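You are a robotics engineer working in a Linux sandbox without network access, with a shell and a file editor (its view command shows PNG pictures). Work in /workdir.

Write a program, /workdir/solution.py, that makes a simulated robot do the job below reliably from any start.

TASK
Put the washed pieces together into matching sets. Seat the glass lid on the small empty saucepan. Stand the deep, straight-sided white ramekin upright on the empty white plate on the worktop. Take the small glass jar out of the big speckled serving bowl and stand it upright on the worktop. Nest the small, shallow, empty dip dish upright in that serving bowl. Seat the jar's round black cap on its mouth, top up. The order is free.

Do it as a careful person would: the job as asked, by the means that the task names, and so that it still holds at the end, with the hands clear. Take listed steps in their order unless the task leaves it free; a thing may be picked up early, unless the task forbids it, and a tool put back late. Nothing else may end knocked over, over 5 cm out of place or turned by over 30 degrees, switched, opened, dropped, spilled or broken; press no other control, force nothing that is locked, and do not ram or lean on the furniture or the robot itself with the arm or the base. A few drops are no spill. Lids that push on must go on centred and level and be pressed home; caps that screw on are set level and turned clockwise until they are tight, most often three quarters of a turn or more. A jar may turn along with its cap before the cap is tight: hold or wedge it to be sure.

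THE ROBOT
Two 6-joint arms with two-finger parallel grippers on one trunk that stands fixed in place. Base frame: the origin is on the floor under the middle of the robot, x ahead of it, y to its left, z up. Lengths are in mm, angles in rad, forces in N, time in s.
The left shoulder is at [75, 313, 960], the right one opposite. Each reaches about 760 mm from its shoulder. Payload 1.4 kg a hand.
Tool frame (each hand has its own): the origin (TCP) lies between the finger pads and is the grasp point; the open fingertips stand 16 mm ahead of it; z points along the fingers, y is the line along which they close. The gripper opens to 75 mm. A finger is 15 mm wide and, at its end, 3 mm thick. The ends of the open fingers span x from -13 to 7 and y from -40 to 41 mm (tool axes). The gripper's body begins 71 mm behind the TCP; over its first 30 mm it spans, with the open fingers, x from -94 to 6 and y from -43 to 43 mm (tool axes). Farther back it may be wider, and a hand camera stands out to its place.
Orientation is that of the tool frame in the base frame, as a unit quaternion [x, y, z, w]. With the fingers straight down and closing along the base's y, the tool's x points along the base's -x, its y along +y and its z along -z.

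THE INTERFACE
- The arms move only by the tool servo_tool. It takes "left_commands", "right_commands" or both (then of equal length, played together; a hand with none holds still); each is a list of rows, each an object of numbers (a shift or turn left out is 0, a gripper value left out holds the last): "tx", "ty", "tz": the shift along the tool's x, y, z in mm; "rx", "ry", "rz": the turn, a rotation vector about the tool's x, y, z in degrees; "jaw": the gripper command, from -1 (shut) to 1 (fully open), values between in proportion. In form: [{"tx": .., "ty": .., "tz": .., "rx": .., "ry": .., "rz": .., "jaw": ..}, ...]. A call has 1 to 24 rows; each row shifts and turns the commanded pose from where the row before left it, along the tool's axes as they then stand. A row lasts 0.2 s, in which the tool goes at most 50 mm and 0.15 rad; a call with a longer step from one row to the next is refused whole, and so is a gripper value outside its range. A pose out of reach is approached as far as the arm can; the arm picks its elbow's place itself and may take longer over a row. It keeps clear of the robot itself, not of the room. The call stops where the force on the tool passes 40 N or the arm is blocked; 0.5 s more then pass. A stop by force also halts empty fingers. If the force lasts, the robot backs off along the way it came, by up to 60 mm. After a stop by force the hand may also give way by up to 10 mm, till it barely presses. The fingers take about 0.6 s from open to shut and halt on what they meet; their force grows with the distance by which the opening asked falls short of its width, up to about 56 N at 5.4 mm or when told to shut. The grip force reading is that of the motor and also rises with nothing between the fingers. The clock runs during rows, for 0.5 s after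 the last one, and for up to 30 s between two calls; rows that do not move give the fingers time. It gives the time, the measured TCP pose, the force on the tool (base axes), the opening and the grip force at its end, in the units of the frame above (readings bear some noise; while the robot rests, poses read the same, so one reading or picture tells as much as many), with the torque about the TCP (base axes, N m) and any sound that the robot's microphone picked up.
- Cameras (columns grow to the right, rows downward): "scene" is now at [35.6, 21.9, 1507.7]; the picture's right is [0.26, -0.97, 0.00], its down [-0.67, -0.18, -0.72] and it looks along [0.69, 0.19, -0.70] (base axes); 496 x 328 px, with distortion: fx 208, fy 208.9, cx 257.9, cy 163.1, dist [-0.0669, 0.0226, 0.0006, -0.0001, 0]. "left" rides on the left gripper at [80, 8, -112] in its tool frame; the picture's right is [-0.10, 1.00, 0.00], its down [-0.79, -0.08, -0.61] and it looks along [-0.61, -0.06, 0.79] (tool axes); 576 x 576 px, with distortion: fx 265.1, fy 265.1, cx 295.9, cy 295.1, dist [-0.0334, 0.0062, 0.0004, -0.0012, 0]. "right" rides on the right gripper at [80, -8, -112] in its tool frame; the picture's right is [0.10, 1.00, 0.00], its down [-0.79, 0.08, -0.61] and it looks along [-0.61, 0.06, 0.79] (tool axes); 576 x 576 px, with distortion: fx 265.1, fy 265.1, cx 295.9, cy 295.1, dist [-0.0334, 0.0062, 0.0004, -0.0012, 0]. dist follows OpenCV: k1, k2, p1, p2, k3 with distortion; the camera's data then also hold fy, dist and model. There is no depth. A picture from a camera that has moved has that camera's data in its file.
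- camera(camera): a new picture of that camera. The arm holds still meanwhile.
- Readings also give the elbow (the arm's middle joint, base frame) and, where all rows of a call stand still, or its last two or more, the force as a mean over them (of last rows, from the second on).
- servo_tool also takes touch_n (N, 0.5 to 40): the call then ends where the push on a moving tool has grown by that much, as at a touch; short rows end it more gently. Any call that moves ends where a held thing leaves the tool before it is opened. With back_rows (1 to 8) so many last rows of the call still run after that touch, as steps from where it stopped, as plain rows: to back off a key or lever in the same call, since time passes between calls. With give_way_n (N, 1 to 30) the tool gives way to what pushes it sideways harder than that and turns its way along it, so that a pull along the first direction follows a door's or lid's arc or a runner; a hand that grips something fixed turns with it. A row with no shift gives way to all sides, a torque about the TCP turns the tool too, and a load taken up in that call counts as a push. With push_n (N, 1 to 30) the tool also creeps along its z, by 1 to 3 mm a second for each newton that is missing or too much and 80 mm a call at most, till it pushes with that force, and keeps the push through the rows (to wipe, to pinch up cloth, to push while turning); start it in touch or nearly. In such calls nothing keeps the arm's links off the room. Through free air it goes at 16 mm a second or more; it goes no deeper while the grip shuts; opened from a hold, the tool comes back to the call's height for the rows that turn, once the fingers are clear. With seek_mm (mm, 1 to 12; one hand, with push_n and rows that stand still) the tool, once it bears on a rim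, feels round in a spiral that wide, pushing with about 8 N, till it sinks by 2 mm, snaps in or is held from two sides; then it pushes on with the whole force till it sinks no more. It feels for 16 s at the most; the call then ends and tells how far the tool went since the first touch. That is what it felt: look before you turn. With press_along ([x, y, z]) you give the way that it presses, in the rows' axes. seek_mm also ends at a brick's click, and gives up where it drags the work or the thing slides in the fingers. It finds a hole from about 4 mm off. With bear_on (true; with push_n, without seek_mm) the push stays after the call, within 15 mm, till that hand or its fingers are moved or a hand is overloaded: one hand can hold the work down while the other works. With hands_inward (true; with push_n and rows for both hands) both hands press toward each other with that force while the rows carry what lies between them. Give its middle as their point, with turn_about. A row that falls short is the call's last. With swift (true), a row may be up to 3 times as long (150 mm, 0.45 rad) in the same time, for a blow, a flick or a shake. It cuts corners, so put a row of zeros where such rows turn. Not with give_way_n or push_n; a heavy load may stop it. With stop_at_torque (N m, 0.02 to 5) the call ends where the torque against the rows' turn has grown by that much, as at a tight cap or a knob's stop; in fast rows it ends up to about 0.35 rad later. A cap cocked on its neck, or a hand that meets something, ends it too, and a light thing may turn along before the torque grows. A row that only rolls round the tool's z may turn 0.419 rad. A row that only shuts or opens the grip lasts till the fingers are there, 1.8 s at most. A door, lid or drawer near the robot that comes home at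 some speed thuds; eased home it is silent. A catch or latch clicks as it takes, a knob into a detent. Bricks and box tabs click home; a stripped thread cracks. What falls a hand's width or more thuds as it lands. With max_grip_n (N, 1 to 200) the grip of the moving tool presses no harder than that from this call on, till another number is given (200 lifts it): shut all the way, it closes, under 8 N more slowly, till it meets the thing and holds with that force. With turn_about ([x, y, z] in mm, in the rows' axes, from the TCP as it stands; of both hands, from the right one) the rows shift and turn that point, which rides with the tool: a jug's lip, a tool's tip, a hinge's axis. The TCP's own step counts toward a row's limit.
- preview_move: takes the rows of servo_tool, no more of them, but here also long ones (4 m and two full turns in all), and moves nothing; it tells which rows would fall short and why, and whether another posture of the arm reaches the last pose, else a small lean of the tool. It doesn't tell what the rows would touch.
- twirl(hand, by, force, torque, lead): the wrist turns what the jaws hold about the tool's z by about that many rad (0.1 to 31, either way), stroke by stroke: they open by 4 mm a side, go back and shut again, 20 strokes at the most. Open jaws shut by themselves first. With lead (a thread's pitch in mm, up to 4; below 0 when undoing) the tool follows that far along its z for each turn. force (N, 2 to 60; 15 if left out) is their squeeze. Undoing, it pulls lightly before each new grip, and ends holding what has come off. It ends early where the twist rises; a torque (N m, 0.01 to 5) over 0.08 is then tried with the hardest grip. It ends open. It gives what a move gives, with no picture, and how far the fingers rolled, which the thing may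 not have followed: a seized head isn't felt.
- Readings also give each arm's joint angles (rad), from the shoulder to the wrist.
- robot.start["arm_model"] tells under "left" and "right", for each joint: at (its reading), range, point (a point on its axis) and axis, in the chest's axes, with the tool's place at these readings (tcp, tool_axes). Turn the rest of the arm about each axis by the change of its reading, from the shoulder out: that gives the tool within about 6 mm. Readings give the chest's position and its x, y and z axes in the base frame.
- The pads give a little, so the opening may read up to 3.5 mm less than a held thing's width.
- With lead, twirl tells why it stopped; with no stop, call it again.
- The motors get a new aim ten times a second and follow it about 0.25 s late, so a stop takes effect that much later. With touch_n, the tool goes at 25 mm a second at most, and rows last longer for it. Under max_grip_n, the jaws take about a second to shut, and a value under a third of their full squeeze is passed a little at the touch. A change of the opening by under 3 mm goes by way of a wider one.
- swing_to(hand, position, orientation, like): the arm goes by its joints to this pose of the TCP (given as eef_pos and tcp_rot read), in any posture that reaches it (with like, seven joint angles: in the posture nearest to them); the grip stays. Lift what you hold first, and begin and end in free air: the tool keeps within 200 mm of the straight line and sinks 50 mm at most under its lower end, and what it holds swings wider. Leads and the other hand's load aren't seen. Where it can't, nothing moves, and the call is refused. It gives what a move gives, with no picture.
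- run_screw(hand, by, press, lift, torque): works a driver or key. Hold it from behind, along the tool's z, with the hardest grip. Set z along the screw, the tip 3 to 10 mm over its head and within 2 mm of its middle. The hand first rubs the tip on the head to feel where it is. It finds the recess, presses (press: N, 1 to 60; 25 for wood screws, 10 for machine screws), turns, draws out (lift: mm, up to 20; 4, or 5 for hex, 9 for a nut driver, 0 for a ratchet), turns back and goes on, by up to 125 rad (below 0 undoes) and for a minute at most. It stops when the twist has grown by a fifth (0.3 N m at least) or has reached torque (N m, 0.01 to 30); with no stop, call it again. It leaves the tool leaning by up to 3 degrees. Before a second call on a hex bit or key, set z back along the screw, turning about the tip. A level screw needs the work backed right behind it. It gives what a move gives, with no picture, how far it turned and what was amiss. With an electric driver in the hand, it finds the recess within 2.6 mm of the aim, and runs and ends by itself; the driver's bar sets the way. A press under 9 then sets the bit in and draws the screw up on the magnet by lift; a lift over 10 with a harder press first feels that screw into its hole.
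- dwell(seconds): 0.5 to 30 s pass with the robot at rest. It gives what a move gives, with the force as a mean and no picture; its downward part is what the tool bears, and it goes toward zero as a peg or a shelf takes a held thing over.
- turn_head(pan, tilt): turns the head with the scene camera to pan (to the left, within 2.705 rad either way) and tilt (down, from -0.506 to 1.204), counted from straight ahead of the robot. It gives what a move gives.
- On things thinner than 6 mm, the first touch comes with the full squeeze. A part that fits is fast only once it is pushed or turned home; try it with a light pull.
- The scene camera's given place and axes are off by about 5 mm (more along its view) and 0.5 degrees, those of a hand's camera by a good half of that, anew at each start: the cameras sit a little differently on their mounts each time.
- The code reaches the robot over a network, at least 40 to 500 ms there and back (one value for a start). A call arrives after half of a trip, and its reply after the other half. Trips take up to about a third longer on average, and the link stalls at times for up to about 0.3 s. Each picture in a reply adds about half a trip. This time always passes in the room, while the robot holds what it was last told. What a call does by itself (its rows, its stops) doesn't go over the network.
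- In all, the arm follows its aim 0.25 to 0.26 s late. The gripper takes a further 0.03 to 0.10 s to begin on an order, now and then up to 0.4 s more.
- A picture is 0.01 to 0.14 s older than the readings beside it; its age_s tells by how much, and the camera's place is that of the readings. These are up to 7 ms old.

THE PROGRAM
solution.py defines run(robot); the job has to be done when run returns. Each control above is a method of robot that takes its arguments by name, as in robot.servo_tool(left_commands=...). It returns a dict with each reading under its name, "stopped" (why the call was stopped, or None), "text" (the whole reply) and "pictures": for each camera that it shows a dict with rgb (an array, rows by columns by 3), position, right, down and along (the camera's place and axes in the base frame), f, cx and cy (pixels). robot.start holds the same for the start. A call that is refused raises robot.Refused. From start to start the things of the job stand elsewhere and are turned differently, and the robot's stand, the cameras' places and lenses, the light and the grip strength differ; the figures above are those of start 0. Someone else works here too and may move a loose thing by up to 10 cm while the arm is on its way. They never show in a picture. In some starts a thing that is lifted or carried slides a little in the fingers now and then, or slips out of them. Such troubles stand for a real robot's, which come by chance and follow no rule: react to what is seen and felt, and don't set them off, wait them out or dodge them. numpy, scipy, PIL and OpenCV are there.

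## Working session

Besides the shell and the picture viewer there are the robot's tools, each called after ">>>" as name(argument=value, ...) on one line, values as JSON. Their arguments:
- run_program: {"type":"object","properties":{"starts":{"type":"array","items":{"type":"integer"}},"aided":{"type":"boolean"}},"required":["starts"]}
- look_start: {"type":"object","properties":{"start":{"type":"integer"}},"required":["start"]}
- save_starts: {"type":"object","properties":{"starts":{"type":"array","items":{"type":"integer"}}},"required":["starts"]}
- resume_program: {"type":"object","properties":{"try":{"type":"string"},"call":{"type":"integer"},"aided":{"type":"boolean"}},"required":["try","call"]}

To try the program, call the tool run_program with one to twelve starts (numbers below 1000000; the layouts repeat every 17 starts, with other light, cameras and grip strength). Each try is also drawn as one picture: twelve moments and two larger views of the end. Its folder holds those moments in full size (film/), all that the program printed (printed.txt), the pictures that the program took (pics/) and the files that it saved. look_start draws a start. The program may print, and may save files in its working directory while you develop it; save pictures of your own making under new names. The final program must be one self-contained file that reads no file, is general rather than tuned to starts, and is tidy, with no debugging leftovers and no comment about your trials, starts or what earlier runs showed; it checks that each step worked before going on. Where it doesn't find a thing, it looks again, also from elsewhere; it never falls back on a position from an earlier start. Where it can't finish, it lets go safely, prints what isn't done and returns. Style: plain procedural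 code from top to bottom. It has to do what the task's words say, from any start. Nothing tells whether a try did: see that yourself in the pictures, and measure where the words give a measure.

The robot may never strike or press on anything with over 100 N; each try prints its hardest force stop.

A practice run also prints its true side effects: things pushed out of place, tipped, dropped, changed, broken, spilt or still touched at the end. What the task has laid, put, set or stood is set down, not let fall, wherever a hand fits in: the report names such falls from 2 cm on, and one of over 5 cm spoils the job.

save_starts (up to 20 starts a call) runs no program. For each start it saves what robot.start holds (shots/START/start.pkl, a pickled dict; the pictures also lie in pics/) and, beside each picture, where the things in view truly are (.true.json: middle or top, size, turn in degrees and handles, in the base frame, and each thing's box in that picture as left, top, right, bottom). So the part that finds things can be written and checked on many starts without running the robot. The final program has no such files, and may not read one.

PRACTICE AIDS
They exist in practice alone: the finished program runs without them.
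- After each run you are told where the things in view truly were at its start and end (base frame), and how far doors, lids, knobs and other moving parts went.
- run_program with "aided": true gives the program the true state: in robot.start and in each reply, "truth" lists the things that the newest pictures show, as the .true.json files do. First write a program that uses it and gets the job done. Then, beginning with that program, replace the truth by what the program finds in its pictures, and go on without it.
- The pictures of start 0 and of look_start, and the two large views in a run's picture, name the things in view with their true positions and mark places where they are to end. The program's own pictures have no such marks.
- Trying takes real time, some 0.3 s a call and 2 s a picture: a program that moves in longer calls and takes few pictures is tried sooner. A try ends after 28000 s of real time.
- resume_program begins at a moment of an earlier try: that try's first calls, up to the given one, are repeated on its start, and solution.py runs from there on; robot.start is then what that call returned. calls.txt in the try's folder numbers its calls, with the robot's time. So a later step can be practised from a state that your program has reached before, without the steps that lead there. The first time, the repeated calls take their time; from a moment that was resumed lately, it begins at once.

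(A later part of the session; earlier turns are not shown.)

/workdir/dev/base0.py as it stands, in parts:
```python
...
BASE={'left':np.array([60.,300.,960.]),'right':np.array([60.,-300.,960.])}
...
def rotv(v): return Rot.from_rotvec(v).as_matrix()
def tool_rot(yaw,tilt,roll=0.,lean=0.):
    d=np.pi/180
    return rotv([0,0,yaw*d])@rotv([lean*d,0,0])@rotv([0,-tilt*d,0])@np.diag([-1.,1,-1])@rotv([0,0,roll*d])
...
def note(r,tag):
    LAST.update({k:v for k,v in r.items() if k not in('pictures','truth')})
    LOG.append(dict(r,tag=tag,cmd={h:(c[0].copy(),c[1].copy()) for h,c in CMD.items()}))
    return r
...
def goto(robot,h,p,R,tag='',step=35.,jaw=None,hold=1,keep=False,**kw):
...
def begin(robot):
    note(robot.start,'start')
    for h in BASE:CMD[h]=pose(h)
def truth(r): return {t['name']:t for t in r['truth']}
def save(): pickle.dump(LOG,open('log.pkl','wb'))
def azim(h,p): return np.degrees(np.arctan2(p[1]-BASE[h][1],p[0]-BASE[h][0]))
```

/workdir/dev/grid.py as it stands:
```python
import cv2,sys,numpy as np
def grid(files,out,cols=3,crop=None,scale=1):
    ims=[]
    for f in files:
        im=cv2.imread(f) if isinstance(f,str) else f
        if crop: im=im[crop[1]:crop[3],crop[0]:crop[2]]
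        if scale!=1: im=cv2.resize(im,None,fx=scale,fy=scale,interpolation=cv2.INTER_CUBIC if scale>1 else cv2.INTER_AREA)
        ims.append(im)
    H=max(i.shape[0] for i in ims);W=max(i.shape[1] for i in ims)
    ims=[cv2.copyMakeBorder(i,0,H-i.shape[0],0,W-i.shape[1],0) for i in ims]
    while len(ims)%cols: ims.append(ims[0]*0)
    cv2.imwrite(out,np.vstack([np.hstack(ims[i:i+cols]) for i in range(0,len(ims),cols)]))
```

View /tmp/a.png

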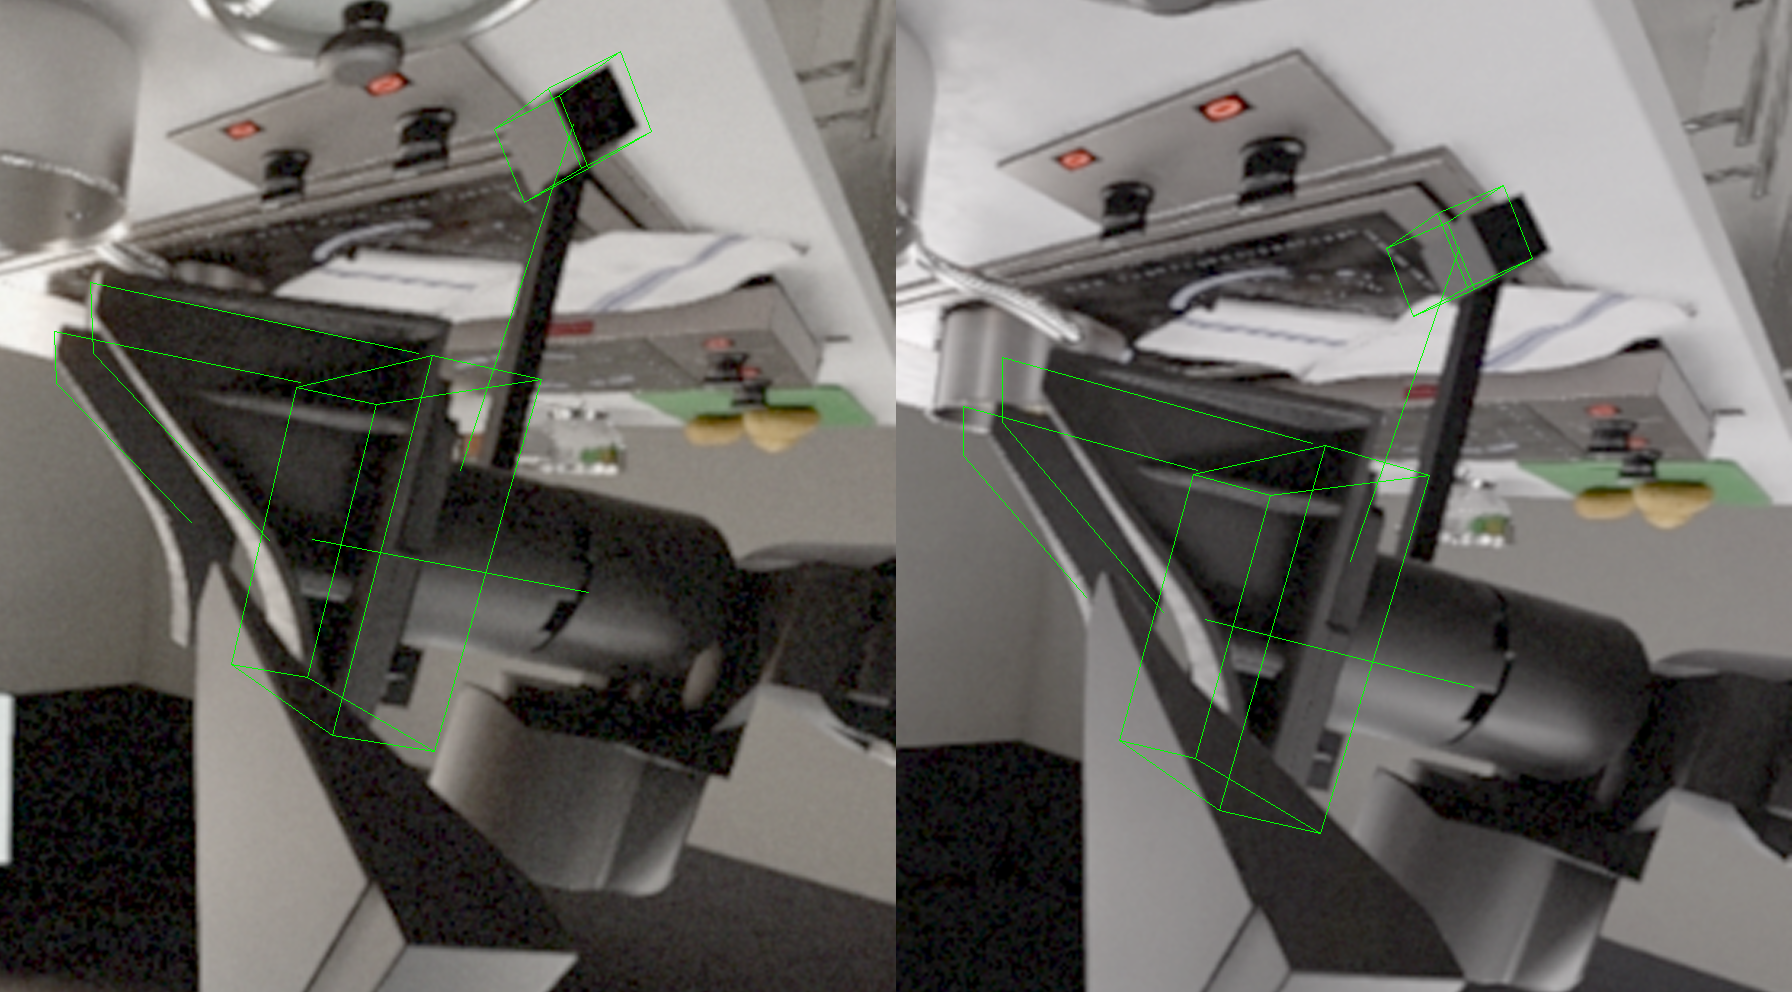

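```bash
cd /workdir/dev; cat > ex3.py <<'E'
import io,contextlib
def run(robot):
  with contextlib.redirect_stdout(io.StringIO()):
    begin(robot)
    try:
        for h in BASE:
            p,R=CMD[h]
            goto(robot,h,[p[0]-20,p[1],max(p[2],980)],R,'up',keep=True)
            s=1 if h=='left' else -1
            goto(robot,h,[230,s*560,1080],tool_rot(s*55,25),'park',keep=True)
        T=truth(note(robot.camera(camera='scene'),'scene'))
        h='right' if T['lid']['centre'][1]<0 else 'left'
        c=np.array(T['lid']['centre']);c[2]=975
        az=azim(h,c);R=tool_rot(az,25);er=np.array([np.cos(np.radians(az)),np.sin(np.radians(az)),0]);et=np.cross([0,0,1],er)
        goto(robot,h,c+[0,0,60]-60*R[:,2],R,'over',keep=True)
        p=c-30*R[:,2]
        goto(robot,h,p,R,'over',keep=True);note(robot.camera(camera=h),'p')
        for ax in(et,er,np.array([0,0,1.])):
            for d in[8,3,-3,-3,-3,-3,-3,-3,-3,3,3,3,3,3]:
                p=p+d*ax;goto(robot,h,p,R,'step',keep=True);note(robot.camera(camera=h),'p')
        for ax in np.eye(3):
            for d in[4,-2,-2,-2,-2,4]:
                R=R@rotv(np.radians(d)*ax);goto(robot,h,p,R,'turn',keep=True);note(robot.camera(camera=h),'p')
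    finally:
        save()
E
cat base0.py ex3.py > ../solution.py
```

```text
(no output)
```

>>> run_program(starts=[14,6], aided=true)

```text
start 14: the program ran to its end; ended at 109 s after 127 calls; force stops 0; side effects: none; picture: runs/006_start14/film.png
truly, at the start (base frame, mm): small saucepan lid middle [435.0, 179.0, 929.0], turned 100.0 degrees; small saucepan middle [695.0, 261.0, 949.0], turned 90.0 degrees; ramekin middle [397.0, -102.0, 923.0], turned 176.0 degrees; side plate middle [630.0, -55.0, 910.0], turned -90.0 degrees; green pesto jar middle [630.0, -275.0, 950.0], turned -90.0 degrees; right worktop top [770.0, -35.0, 900.0], turned -90.0 degrees; dip dish middle [434.0, -234.0, 915.0], turned -154.0 degrees; serving bowl middle [630.0, -275.0, 942.0], turned -90.0 degrees; lid middle [450.0, -10.0, 906.0], turned -90.0 degrees; inset hob front knob middle [515.0, 388.0, 920.0], turned to 0.0 degrees (shut 0.0, open 240.0); inset hob rear knob middle [620.0, 388.0, 920.0], turned to 0.0 degrees (shut 0.0, open 240.0); top utensil chest drawer middle [592.0, -50.0, 779.0], slid to 0.0 (shut 0.0, open 475.0); right pan cupboard door middle [394.0, 488.0, 510.0], turned to 0.0 degrees (shut 0.0, open 108.0)
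truly, at the end (base frame, mm): small saucepan lid middle [435.0, 179.0, 929.0], turned 100.0 degrees; small saucepan middle [695.0, 261.0, 949.0], turned 90.0 degrees; ramekin middle [397.0, -102.0, 923.0], turned 176.0 degrees; side plate middle [630.0, -55.0, 910.0], turned -90.0 degrees; green pesto jar middle [630.0, -275.0, 950.0], turned -90.0 degrees; right worktop top [770.0, -35.0, 900.0], turned -90.0 degrees; dip dish middle [434.0, -234.0, 915.0], turned -154.0 degrees; serving bowl middle [630.0, -275.0, 942.0], turned -90.0 degrees; lid middle [450.0, -10.0, 906.0], turned -90.0 degrees; top utensil chest drawer middle [592.0, -50.0, 779.0], slid to 0.0 (shut 0.0, open 475.0); inset hob front knob middle [515.0, 388.0, 920.0], turned to 0.0 degrees (shut 0.0, open 240.0); second utensil chest drawer middle [592.0, -50.0, 635.0], slid to 0.0 (shut 0.0, open 475.0); striped tea towel middle [592.0, 749.0, 915.0], its own corners [[794.0, 710.0, 913.0], [824.0, 685.0, 913.0], [518.0, 660.0, 913.0], [472.0, 646.0, 915.0]], 38% lying open; inset hob rear knob middle [620.0, 388.0, 920.0], turned to 0.0 degrees (shut 0.0, open 240.0)
truly, parts that move: inset hob front knob turns from 0 (shut) to 240 (open) degrees: 0 at the start, 0 to 0 on the way, 0 at the end; inset hob rear knob turns from 0 (shut) to 240 (open) degrees: 0 at the start, 0 to 0 on the way, 0 at the end; top utensil chest drawer slides from 0 (shut) to 475 (open) mm: 0 at the start, 0 to 0 on the way, 0 at the end; right pan cupboard door turns from 0 (shut) to 108 (open) degrees: 0 at the start, 0 to 0 on the way, 0 at the end; second utensil chest drawer slides from 0 (shut) to 475 (open) mm: 0 at the start, 0 to 0 on the way, 0 at the end

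start 6: the program ran to its end; ended at 100 s after 128 calls; force stops 0; side effects: none; picture: runs/006_start6/film.png
truly, at the start (base frame, mm): small saucepan lid middle [441.0, 286.0, 929.0], turned -85.0 degrees; small saucepan middle [714.0, 361.0, 949.0], turned 76.0 degrees; ramekin middle [429.0, -35.0, 923.0], turned 155.0 degrees; side plate middle [630.0, 45.0, 910.0], turned -90.0 degrees; green pesto jar middle [630.0, -175.0, 950.0], turned -90.0 degrees; right worktop top [770.0, 65.0, 900.0], turned -90.0 degrees; dip dish middle [398.0, -254.0, 915.0], turned 16.0 degrees; serving bowl middle [630.0, -175.0, 942.0], turned -90.0 degrees; lid middle [450.0, 90.0, 906.0], turned -90.0 degrees; inset hob front knob middle [515.0, 488.0, 920.0], turned to 0.0 degrees (shut 0.0, open 240.0); hob isolator switch middle [600.0, -331.0, 720.0], turned to 90.0 degrees (shut 0.0, open 90.0); inset hob rear knob middle [620.0, 488.0, 920.0], turned to 0.0 degrees (shut 0.0, open 240.0); right pan cupboard door middle [394.0, 588.0, 510.0], turned to 0.0 degrees (shut 0.0, open 108.0)
truly, at the end (base frame, mm): small saucepan lid middle [441.0, 286.0, 929.0], turned -85.0 degrees; small saucepan middle [714.0, 361.0, 949.0], turned 76.0 degrees; ramekin middle [429.0, -35.0, 923.0], turned 155.0 degrees; side plate middle [630.0, 45.0, 910.0], turned -90.0 degrees; green pesto jar middle [630.0, -175.0, 950.0], turned -90.0 degrees; right worktop top [770.0, 65.0, 900.0], turned -90.0 degrees; dip dish middle [398.0, -254.0, 915.0], turned 16.0 degrees; serving bowl middle [630.0, -175.0, 942.0], turned -90.0 degrees; lid middle [450.0, 90.0, 906.0], turned -90.0 degrees; top utensil chest drawer middle [592.0, 50.0, 779.0], slid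 to 0.0 (shut 0.0, open 475.0); second utensil chest drawer middle [592.0, 50.0, 635.0], slid to 0.0 (shut 0.0, open 475.0)
truly, parts that move: inset hob front knob turns from 0 (shut) to 240 (open) degrees: 0 at the start, 0 to 0 on the way, 0 at the end; hob isolator switch turns from 0 (shut) to 90 (open) degrees: 90 at the start, 90 to 90 on the way, 90 at the end; inset hob rear knob turns from 0 (shut) to 240 (open) degrees: 0 at the start, 0 to 0 on the way, 0 at the end; right pan cupboard door turns from 0 (shut) to 108 (open) degrees: 0 at the start, 0 to 0 on the way, 0 at the end; top utensil chest drawer slides from 0 (shut) to 475 (open) mm: 0 at the start, 0 to 0 on the way, 0 at the end; second utensil chest drawer slides from 0 (shut) to 475 (open) mm: 0 at the start, 0 to 0 on the way, 0 at the end
```

```bash
cd /workdir; ls; ls dev runs; cat dev/base0.py; cat dev/ex3.py
```

```text
dev
lay.py
pics
runs
shots
solution.py
start0
dev:
base0.py
cal1.py
cal2.py
cal3.py
data.py
det1.py
ex1.py
ex2.py
ex3.py
f1.py
f2.py
g1.py
grid.py
kin.py
ov.py
prof.py
ringmap.py
vis0.py

runs:
002_start11
003_start0
004_start0
005_start15
005_start3
005_start8
006_start14
006_start6
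import numpy as np, pickle, time
from scipy.spatial.transform import Rotation as Rot
np.set_printoptions(precision=2,suppress=True,linewidth=200)
BASE={'left':np.array([60.,300.,960.]),'right':np.array([60.,-300.,960.])}
LOG=[];CMD={};LAST={}
def rotv(v): return Rot.from_rotvec(v).as_matrix()
def tool_rot(yaw,tilt,roll=0.,lean=0.):
    d=np.pi/180
    return rotv([0,0,yaw*d])@rotv([lean*d,0,0])@rotv([0,-tilt*d,0])@np.diag([-1.,1,-1])@rotv([0,0,roll*d])
def ik(hand,p,R):
    w=p-166.4*R[:,2]-44*R[:,0]-BASE[hand]
    q1=np.arctan2(w[1],w[0]);er=np.array([np.cos(q1),np.sin(q1),0]);et=np.array([-er[1],er[0],0])
    z=R[:,2];q5=np.arcsin(z@et);pit=np.arctan2(z@er,z[2])%(2*np.pi)
    a=np.hypot(w[0],w[1])-20-74*np.sin(pit);b=w[2]-74*np.cos(pit);L=np.hypot(a,b)
    c=np.clip((L*L-264**2-252.2**2)/(2*264*252.2),-1,1);e=np.arccos(c)
    q2=np.arctan2(a,b)-np.arctan2(252.2*np.sin(e),264+252.2*np.cos(e));q3=e+0.2402
    x0=er*np.cos(pit)-np.array([0,0,np.sin(pit)])
    q6=np.arctan2(np.cross(x0,R[:,0])@z,x0@R[:,0])
    return L,np.array([q1,q2,q3,pit-q2-q3,q5,q6])
def note(r,tag):
    LAST.update({k:v for k,v in r.items() if k not in('pictures','truth')})
    LOG.append(dict(r,tag=tag,cmd={h:(c[0].copy(),c[1].copy()) for h,c in CMD.items()}))
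    return r
def pose(h): return np.array(LAST[h+'_eef_pos'],float),Rot.from_quat(LAST[h+'_tcp_rot']).as_matrix()
def rows_to(h,p,R,step=35.,turn=0.12,jaw=None,n=None):
    p0,R0=CMD[h];rv=Rot.from_matrix(R0.T@R).as_rotvec()
    n=n or max(1,int(np.ceil(max(np.linalg.norm(p-p0)/step,np.linalg.norm(rv)/turn))))
    out=[]
    for i in range(n):
        t=(R0@rotv(rv*i/n)).T@(p-p0)/n;r=np.degrees(rv/n)
        row=dict(tx=float(t[0]),ty=float(t[1]),tz=float(t[2]),rx=float(r[0]),ry=float(r[1]),rz=float(r[2]))
        if jaw is not None:row['jaw']=jaw
        out.append(row)
    CMD[h]=(np.array(p,float),R.copy())
    return out
def err(h):
    p,R=pose(h);return p-CMD[h][0],np.degrees(Rot.from_matrix(R@CMD[h][1].T).as_rotvec())
def goto(robot,h,p,R,tag='',step=35.,jaw=None,hold=1,keep=False,**kw):
    p=np.array(p,float)
    L,q=ik(h,p,R)
    if L>512 or abs(q[3])>1.5 or abs(q[4])>1.5 or abs(q[5])>2.0: print('SKIP',tag,L,q);return
    if not keep: CMD[h]=pose(h)
    rows=rows_to(h,p,R,step=step,jaw=jaw)+[{'tx':0.}]*hold
    for i in range(0,len(rows),24):
        r=note(robot.servo_tool(**{h+'_commands':rows[i:i+24]},**kw),tag)
        if r['stopped']:break
    e=err(h)
    print(f"{tag:14s} {h} t={r['time']} L={ik(h,p,R)[0]:.0f} err",e[0],e[1],'F',r[h+'_wrist_force'],'open',r[h+'_opening'],r[h+'_grip_force'],r['stopped'],[l for l in r['text'].split('\n') if 'reach' in l or 'sound' in l or 'heard' in l])
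    return r
def begin(robot):
    note(robot.start,'start')
    for h in BASE:CMD[h]=pose(h)
def truth(r): return {t['name']:t for t in r['truth']}
def save(): pickle.dump(LOG,open('log.pkl','wb'))
def azim(h,p): return np.degrees(np.arctan2(p[1]-BASE[h][1],p[0]-BASE[h][0]))
import io,contextlib
def run(robot):
  with contextlib.redirect_stdout(io.StringIO()):
    begin(robot)
    try:
        for h in BASE:
            p,R=CMD[h]
            goto(robot,h,[p[0]-20,p[1],max(p[2],980)],R,'up',keep=True)
            s=1 if h=='left' else -1
            goto(robot,h,[230,s*560,1080],tool_rot(s*55,25),'park',keep=True)
        T=truth(note(robot.camera(camera='scene'),'scene'))
        h='right' if T['lid']['centre'][1]<0 else 'left'
        c=np.array(T['lid']['centre']);c[2]=975
        az=azim(h,c);R=tool_rot(az,25);er=np.array([np.cos(np.radians(az)),np.sin(np.radians(az)),0]);et=np.cross([0,0,1],er)
        goto(robot,h,c+[0,0,60]-60*R[:,2],R,'over',keep=True)
        p=c-30*R[:,2]
        goto(robot,h,p,R,'over',keep=True);note(robot.camera(camera=h),'p')
        for ax in(et,er,np.array([0,0,1.])):
            for d in[8,3,-3,-3,-3,-3,-3,-3,-3,3,3,3,3,3]:
                p=p+d*ax;goto(robot,h,p,R,'step',keep=True);note(robot.camera(camera=h),'p')
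        for ax in np.eye(3):
            for d in[4,-2,-2,-2,-2,4]:
                R=R@rotv(np.radians(d)*ax);goto(robot,h,p,R,'turn',keep=True);note(robot.camera(camera=h),'p')
    finally:
        save()
```

```bash
cd /workdir/dev; cat vis0.py; cat cal1.py; cat data.py; cat kin.py; cat prof.py
```

```text
import numpy as np, cv2
from scipy.spatial.transform import Rotation as Rot
TOP=900.
def rotv(v): return Rot.from_rotvec(v).as_matrix()
# profile: (r, z, flag) from the axis at the foot, outwards, up, and back to the axis.
# flag: 0 only as an outline, 1 also as a crease;  sign: brightness step expected
from prof import PROFILES
def make_shape(prof):
    a=np.array(prof,float);r,z=a[:,0],a[:,1]
    d=np.diff(a[:,:2],axis=0);n=np.c_[d[:,1],-d[:,0]];n/=np.linalg.norm(n,axis=1)[:,None]
    k=4
    img=np.zeros((int(z.max()*k)+1+2*40*k,int(r.max()*k)+1+40*k),np.uint8)
    poly=np.round(np.c_[r*k,z*k+40*k]*16).astype(np.int32)
    cv2.fillPoly(img,[poly],1,shift=4)
    sd=(cv2.distanceTransform(1-img,cv2.DIST_L2,5)-cv2.distanceTransform(img,cv2.DIST_L2,5))/k
    return dict(r=r,z=z,flag=a[:,2],n=n,sd=sd,R=r.max(),H=z.max())
SHAPES={k:make_shape(v) for k,v in PROFILES.items()}
def distance(S,X):
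    rho=np.hypot(X[...,0],X[...,1]);sd=S['sd']
    i=np.clip(np.round((X[...,2]+40)*4),0,sd.shape[0]-1).astype(int);j=np.minimum(np.round(rho*4),sd.shape[1]-1).astype(int)
    return sd[i,j]
def hidden(S,X,eye,slack):
    v=eye-X;L=np.linalg.norm(v,axis=1);v=v/L[:,None]
    mid=np.array([0,0,S['H']/2]);rad=np.hypot(S['R'],S['H']/2)
    tc=((mid-X)*v).sum(1);near=(np.linalg.norm(X+tc[:,None]*v-mid,axis=1)<rad)&(tc>-rad)
    out=np.zeros(len(X),bool)
    if near.any():
        t=np.clip(tc[near,None]+np.arange(-rad,rad,1.5),1.5,L[near,None])
        out[near]=(distance(S,X[near,None]+t[...,None]*v[near,None])<slack).any(1)
    return out
def contour(S,eye,gap):
    """points, tangents, outward directions, and profile place"""
    d=np.hypot(eye[0],eye[1]);a0=np.arctan2(eye[1],eye[0]);r,z,n=S['r'],S['z'],S['n']
    out=[]
    for i in range(1,len(r)-1):
        m=max(12,int(2*np.pi*r[i]/gap));a=(np.arange(m)+.5)*2*np.pi/m
        f0=n[i-1,0]*(d*np.cos(a)-r[i])+n[i-1,1]*(eye[2]-z[i]);f1=n[i,0]*(d*np.cos(a)-r[i])+n[i,1]*(eye[2]-z[i])
        convex=n[i-1,0]*n[i,1]-n[i-1,1]*n[i,0]>0
        sil=(f0*f1<0)&convex
        keep=sil|((S['flag'][i]!=0)&((f0>0)|(f1>0)))
        a=a[keep]+a0;o=np.ones_like(a)
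        out.append(np.c_[r[i]*np.cos(a),r[i]*np.sin(a),z[i]*o,-np.sin(a),np.cos(a),0*o,i*o,sil[keep]])
    for i in range(len(r)-1):
        if n[i,0]<0.05: continue
        c=(r[i]-n[i,1]*(eye[2]-z[i])/n[i,0])/max(d,1e-6)
        if abs(c)>=1: continue
        L=np.hypot(r[i+1]-r[i],z[i+1]-z[i]);m=int(round(L/gap))
        s=(np.arange(m)+.5)/max(m,1);o=np.ones(m)
        for a in (a0+np.arccos(c),a0-np.arccos(c)):
            rr=r[i]+s*(r[i+1]-r[i])
            out.append(np.c_[rr*np.cos(a),rr*np.sin(a),z[i]+s*(z[i+1]-z[i]),-n[i,1]*np.cos(a)*o,-n[i,1]*np.sin(a)*o,n[i,0]*o,i+s,o])
    c=np.vstack(out)
    return c[~hidden(S,c[:,:3],eye,-0.45)]
def project(P,R,t,X):
    c=(X-t)@R
    z=np.maximum(c[...,2],1e-3);x=c[...,0]/z;y=c[...,1]/z;r2=np.minimum(x*x+y*y,9);k1,k2,p1,p2,k3=P['dist']
    g=1+k1*r2+k2*r2*r2
    u=np.stack([P['f']*(x*g+2*p1*x*y+p2*(r2+2*x*x))+P['cx'],P['fy']*(y*g+p1*(r2+2*y*y)+2*p2*x*y)+P['cy']],-1)
    u[(c[...,2]<20)|(r2>3.5)]=-1e4
    return u
def campose(P): 
    return Rot.from_matrix(np.array([P['right'],P['down'],P['along']]).T).as_matrix(),np.array(P['position'],float)
def prepare(P,hand):
    rgb=P['rgb'].astype(np.float32);L=cv2.GaussianBlur(rgb,(0,0),0.8);lev=cv2.GaussianBlur(rgb.mean(2),(0,0),8)[...,None]+25
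    gx=cv2.Sobel(L,cv2.CV_32F,1,0,scale=1/8);gy=cv2.Sobel(L,cv2.CV_32F,0,1,scale=1/8)
    mix=np.array([[1/3,1/3,1/3],[.5,.5,-1],[.7,-.7,0]],np.float32).T
    gx=gx@mix/lev;gy=gy@mix/lev
    e=(gx*gx+gy*gy).sum(2);e0=4*np.median(e)+0.004**2
    den=e+e0+cv2.GaussianBlur(e,(0,0),3)*0.7
    A=(gx*gx-gy*gy).sum(2)/den;B=(2*gx*gy).sum(2)/den
    free=np.ones(e.shape,np.uint8)
    if hand:
        dark=(cv2.GaussianBlur(rgb.mean(2),(0,0),1.5)<0).astype(np.uint8)
        free[:]=hand(P)
    free[:4]=0;free[-4:]=0;free[:,:4]=0;free[:,-4:]=0
    return dict(P=P,gx=gx,gy=gy,A=A,B=B,free=free,e0=e0)
def sample(im,u,near=False):
    u=u.astype(np.float32);sh=u.shape[:-1];u=u.reshape(sh[0],-1,2)
    o=cv2.remap(im,u[...,0],u[...,1],cv2.INTER_NEAREST if near else cv2.INTER_LINEAR,borderMode=cv2.BORDER_CONSTANT)
    return o.reshape(sh+im.shape[2:])
def outline(V,R,t,things,gap_px=4):
    P=V['P'];res={}
    for k,(c,Q) in things.items():
        S=SHAPES[k];eye=(t-c)@Q
        con=contour(S,eye,max(1.5,gap_px*np.linalg.norm(eye)/P['f']))
        X=con[:,:3]@Q.T+c;T=con[:,3:6]@Q.T
        u=project(P,R,t,X);ok=sample(V['free'],u[:,None],True)[:,0]>0
        for k2,(c2,Q2) in things.items():
            if k2!=k and k2!='jar' and ok.any(): ok[ok]=~hidden(SHAPES[k2],(X[ok]-c2)@Q2,(t-c2)@Q2,0.6)
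        if ok.sum()<6: continue
        X,T,u,con=X[ok],T[ok],u[ok],con[ok]
        tu=project(P,R,t,X+0.1*T)-u;ln=np.linalg.norm(tu,axis=1);tu/=ln[:,None]+1e-9
        n=np.c_[tu[:,1],-tu[:,0]]
        g=np.stack([((project(P,R,t,X+0.1*e)-u)*n).sum(1)*10 for e in np.eye(3)],1)
        w=np.clip(ln*10*np.linalg.norm(eye)/P['f'],0,1)
        res[k]=dict(X=X,u=u,n=n,g=g,con=con,w=w)
    return res
def oriented(V,u,n):
    c2=n[...,0]**2-n[...,1]**2;s2=2*n[...,0]*n[...,1]
    return sample(V['A'],u)*c2+sample(V['B'],u)*s2
def edges(V,o,W):
    d=np.arange(-W,W+.01,.5);n=o['n'];tg=np.c_[-n[:,1],n[:,0]]
    u=o['u'][:,None,None]+d[None,:,None,None]*n[:,None,None]+np.array([-1.5,0,1.5])[None,None,:,None]*tg[:,None,None]
    gx=sample(V['gx'],u).mean(2);gy=sample(V['gy'],u).mean(2)
    gn=gx*n[:,None,0,None]+gy*n[:,None,1,None];gt=gx*tg[:,None,0,None]+gy*tg[:,None,1,None]
    e=(gn*gn).sum(2);et=(gt*gt).sum(2);m=np.sqrt(e)
    peak=(m[:,1:-1]>=m[:,:-2])&(m[:,1:-1]>m[:,2:])
    off=d[1:-1]+0.25*(m[:,:-2]-m[:,2:])/np.minimum(m[:,:-2]-2*m[:,1:-1]+m[:,2:],-1e-9)*peak
    loc=cv2.GaussianBlur(e.astype(np.float32),(0,1),sigmaX=5,borderType=cv2.BORDER_REPLICATE)
    s=(np.maximum(e-2*et,0)/(e+V['e0']+0.7*loc))[:,1:-1]*peak
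    return off,s,gn[:,1:-1,0]
def draw(V,O,k=2,marks=None):
    im=(255*(V['P']['rgb'][:,:,::-1]/255.)**0.75).astype(np.uint8);im=cv2.resize(im,None,fx=k,fy=k,interpolation=cv2.INTER_CUBIC)
    for o in O.values():
        for v,s in zip(o['u'],o['con'][:,7]): cv2.circle(im,tuple(np.round(((v+.5)*k-.5)*16).astype(int)),12,(0,0,255) if s else (255,80,0),-1,cv2.LINE_AA,4)
    return im
from data import *
from grid import grid
import sys
def fit_cam(D,verbose=False):
    P=D['P'];hand=D['cam'] if D['cam']!='scene' else None
    V=prepare(P,handmask(hand,D['read'][hand+'_opening']) if hand else None);R,t=campose(P);R0,t0=R.copy(),t.copy()
    O=outline(V,R,t,D['things'],6)
    if sum(len(o['u']) for o in O.values())<60: return
    X=np.vstack([o['X'] for o in O.values()]);n=np.vstack([o['n'] for o in O.values()]);w=np.concatenate([o['w'] for o in O.values()])
    Vb=dict(A=cv2.GaussianBlur(V['A'],(0,0),1.5),B=cv2.GaussianBlur(V['B'],(0,0),1.5))
    rng=np.radians(np.arange(-6,6.1,.6)) if hand else np.radians(np.arange(-1.5,1.6,.5))
    best=(-1,)
    for c in np.radians([-4,-2,0,2,4] if hand else [0]):
        G=np.array([(a,b,c) for a in rng for b in rng]);Rs=Rot.from_rotvec(G).as_matrix()
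        Xc=(X-t)@R
        u=project(P,np.eye(3),np.zeros(3),np.einsum('nj,gjk->gnk',Xc,Rs))
        s=oriented(Vb,u,n[None])@w
        if s.max()>best[0]:best=(s.max(),Rs[s.argmax()])
    R=R@best[1]
    x=np.r_[0,0,0,Rot.from_matrix(R@R0.T).as_rotvec()]
    pri=np.diag(1/np.r_[[10.]*3,[.08]*3]**2)
    for sig,W in[(4,12),(2.5,8),(1.5,5),(1,4),(.8,3)]:
        O=outline(V,R,t,D['things'])
        E=[edges(V,o,W) for o in O.values()]
        off=np.vstack([e[0] for e in E]);s=np.vstack([e[1] for e in E])
        X=np.vstack([o['X'] for o in O.values()]);g=np.vstack([o['g'] for o in O.values()]);w=np.concatenate([o['w'] for o in O.values()])
        J=-np.c_[g,np.cross(X-t,g)];dx=np.zeros(6)
        for it in range(8):
            k=s*np.exp(-.5*((off-(J@dx)[:,None])/sig)**2);tot=k.sum(1)
            y=(k*off).sum(1)/(tot+1e-9);ww=w*tot/(tot+.15)/max(sig,1)**2*.3
            H=J.T@(J*ww[:,None])+pri;dx=np.linalg.solve(H,J.T@(ww*y)-pri@x)
        t=t+dx[:3];R=rotv(dx[3:])@R;x=np.r_[t-t0,Rot.from_matrix(R@R0.T).as_rotvec()]
    D.update(V=V,R=R,t=t,x=x,cov=np.linalg.inv(H),q=(tot>.15).mean())
    return D
if __name__=='__main__':
    np.set_printoptions(precision=1,suppress=True,linewidth=200)
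    ALL=[]
    for run in ['004_start0','005_start3','005_start8','005_start15']:
        for D in load('../runs/'+run)[3:]:
            if D['tag']=='pic hand' and D['cam']=='left':continue
            if fit_cam(D): ALL.append(D)
    pickle.dump([{k:v for k,v in D.items() if k!='V'} for D in ALL],open('/tmp/all.pkl','wb'))
    grid([draw(D['V'],outline(D['V'],D['R'],D['t'],D['things']),1.5)[:560] for D in [ALL[i] for i in (1,6,9,12,16,20)]],'/tmp/a.png',2)
    for D in ALL[:23]: print(D['cam'],D['tag'],D['x'][:3],np.degrees(D['x'][3:]),np.sqrt(np.diag(D['cov']))[:3],round(D['q'],2))
import pickle,glob,numpy as np
from vis0 import *
NAMES={'small saucepan lid':'lid','small saucepan':'pan','ramekin':'ramekin','side plate':'plate','green pesto jar':'jar','dip dish':'dish','serving bowl':'bowl','lid':'cap'}
def things_of(tr):
    o={}
    for t in tr:
        if t['name'] in NAMES:
            c=np.array(t['centre'],float);c[2]=t['foot_top_z'][0]
            if t['name']=='small saucepan':
                a=np.radians(t['yaw']);c[:2]-=83*np.array([np.cos(a),np.sin(a)])
            o[NAMES[t['name']]]=(c,np.eye(3))
    return o
def load(run):
    L=pickle.load(open(run+'/log.pkl','rb'));T={};last={};out=[]
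    for r in L:
        T.update(things_of(r.get('truth',[])));last.update({k:v for k,v in r.items() if k not in('pictures','truth')})
        for c,P in r.get('pictures',{}).items(): out.append(dict(run=run,cam=c,P=P,things=dict(T),read=dict(last),tag=r['tag']))
    return out
def handmask(hand,opening):
    def f(P):
        m=np.ones(P['rgb'].shape[:2],np.uint8)
        Rc=np.array([[.1 if hand=='right' else -.1,1,0],[-.79,.08 if hand=='right' else -.08,-.61],[-.61,.06 if hand=='right' else -.06,.79]]).T;Rc=Rot.from_matrix(Rc).as_matrix()
        tc=np.array([80,-8 if hand=='right' else 8,-112.])
        for s in(-1,1):
            pts=np.array([(x,s*(opening/2+y),z) for x,y,z in[(4,-3,19),(4,6,19),(-10,-3,19),(-10,6,19),(9,-3,-65),(9,24,-65),(-80,-3,-65),(-80,24,-65),(9,19,-25)]])
            cv2.fillConvexPoly(m,cv2.convexHull(np.round(project(P,Rc,tc,pts)).astype(np.int32)),0)
        m[375:,60:520]=0
        return m
    return f
import numpy as np
from scipy.spatial.transform import Rotation as Rot
def rotv(v): return Rot.from_rotvec(v).as_matrix()
def fk(model,q,chest=np.array([0,0,960.])):
    R=np.eye(3);t=np.zeros(3);axes=[];pts=[]
    for a,p,q0,qi in zip(model['axis'],model['point'],model['at'],q):
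        a=np.array(a,float);p=np.array(p,float)
        n=np.linalg.norm(a)
        if n>0:a=a/n
        axes.append(R@a);pts.append(R@p+t+chest)
        Ri=rotv(a*(qi-q0))
        t=t+R@(p-Ri@p);R=R@Ri
    return R@np.array(model['tcp'])+t+chest,R@np.array(model['tool_axes']).T,np.array(axes),np.array(pts)
PROFILES={
 'ramekin':[(0,0,0),(41.3,0,0),(42.7,2,0),(43.8,36,0),(45,37.3,0),(45,44.8,1),(43.9,46,0),(41.6,46,0),(40.6,44.7,1),(38.5,6,0),(0,5,0)],
 'dish':[(0,0,0),(24,0,0),(27.5,3,0),(35.2,10,0),(39.3,16.5,0),(42.4,28.8,1),(41.7,30,0),(40.3,30,0),(39.6,28.8,1),(36.5,17.5,0),(32.5,11.5,0),(23,5,0),(0,4,0)],
 'bowl':[(0,0,0),(39,0,0),(46.5,5,0),(70.3,20.4,0),(87.8,38,0),(100.9,61,0),(105.8,83.5,1),(105,85,0),(103.2,85,0),(102.3,83.8,1),(96.5,61,0),(84,40,0),(67,23,0),(42,8,0),(0,7,0)],
 'plate':[(0,0,0),(60,0,0),(69,3.5,0),(86,9.2,0),(100.2,18.6,1),(99.2,20,0),(96,19,0),(85,12.5,0),(62,7,0),(0,7,0)],
 'pan':[(0,0,0),(75,0,0),(81,2.5,0),(84,9,0),(84,88,0),(87.5,92.3,1),(86.3,93.7,0),(84,91,0),(82,87,1),(81.5,5,0),(0,4,0)],
 'lid':[(0,0,0),(78,0,0),(79,7,0),(89.5,7.2,0),(89.9,10.5,1),(82,13.7,1),(50,23.5,0),(11.5,31.5,1),(9.5,37.5,0),(11,43.5,0),(18.8,47.7,0),(20.7,52,0),(20.2,55.2,0),(17,57.3,0),(12,58,1),(0,58,0)],
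 'cap':[(0,0,0),(25.2,0,0),(24.7,11,0),(23,12.5,0),(0,12.5,0)],
 'jar':[(0,0,0),(27.5,0,0),(30,4,0),(30,53,1),(29.7,58,0),(27,65,0),(24.2,70,1),(22.8,76,0),(23,80,0),(22.2,85.2,1),(20,86,0),(0,86,0)],
}
```

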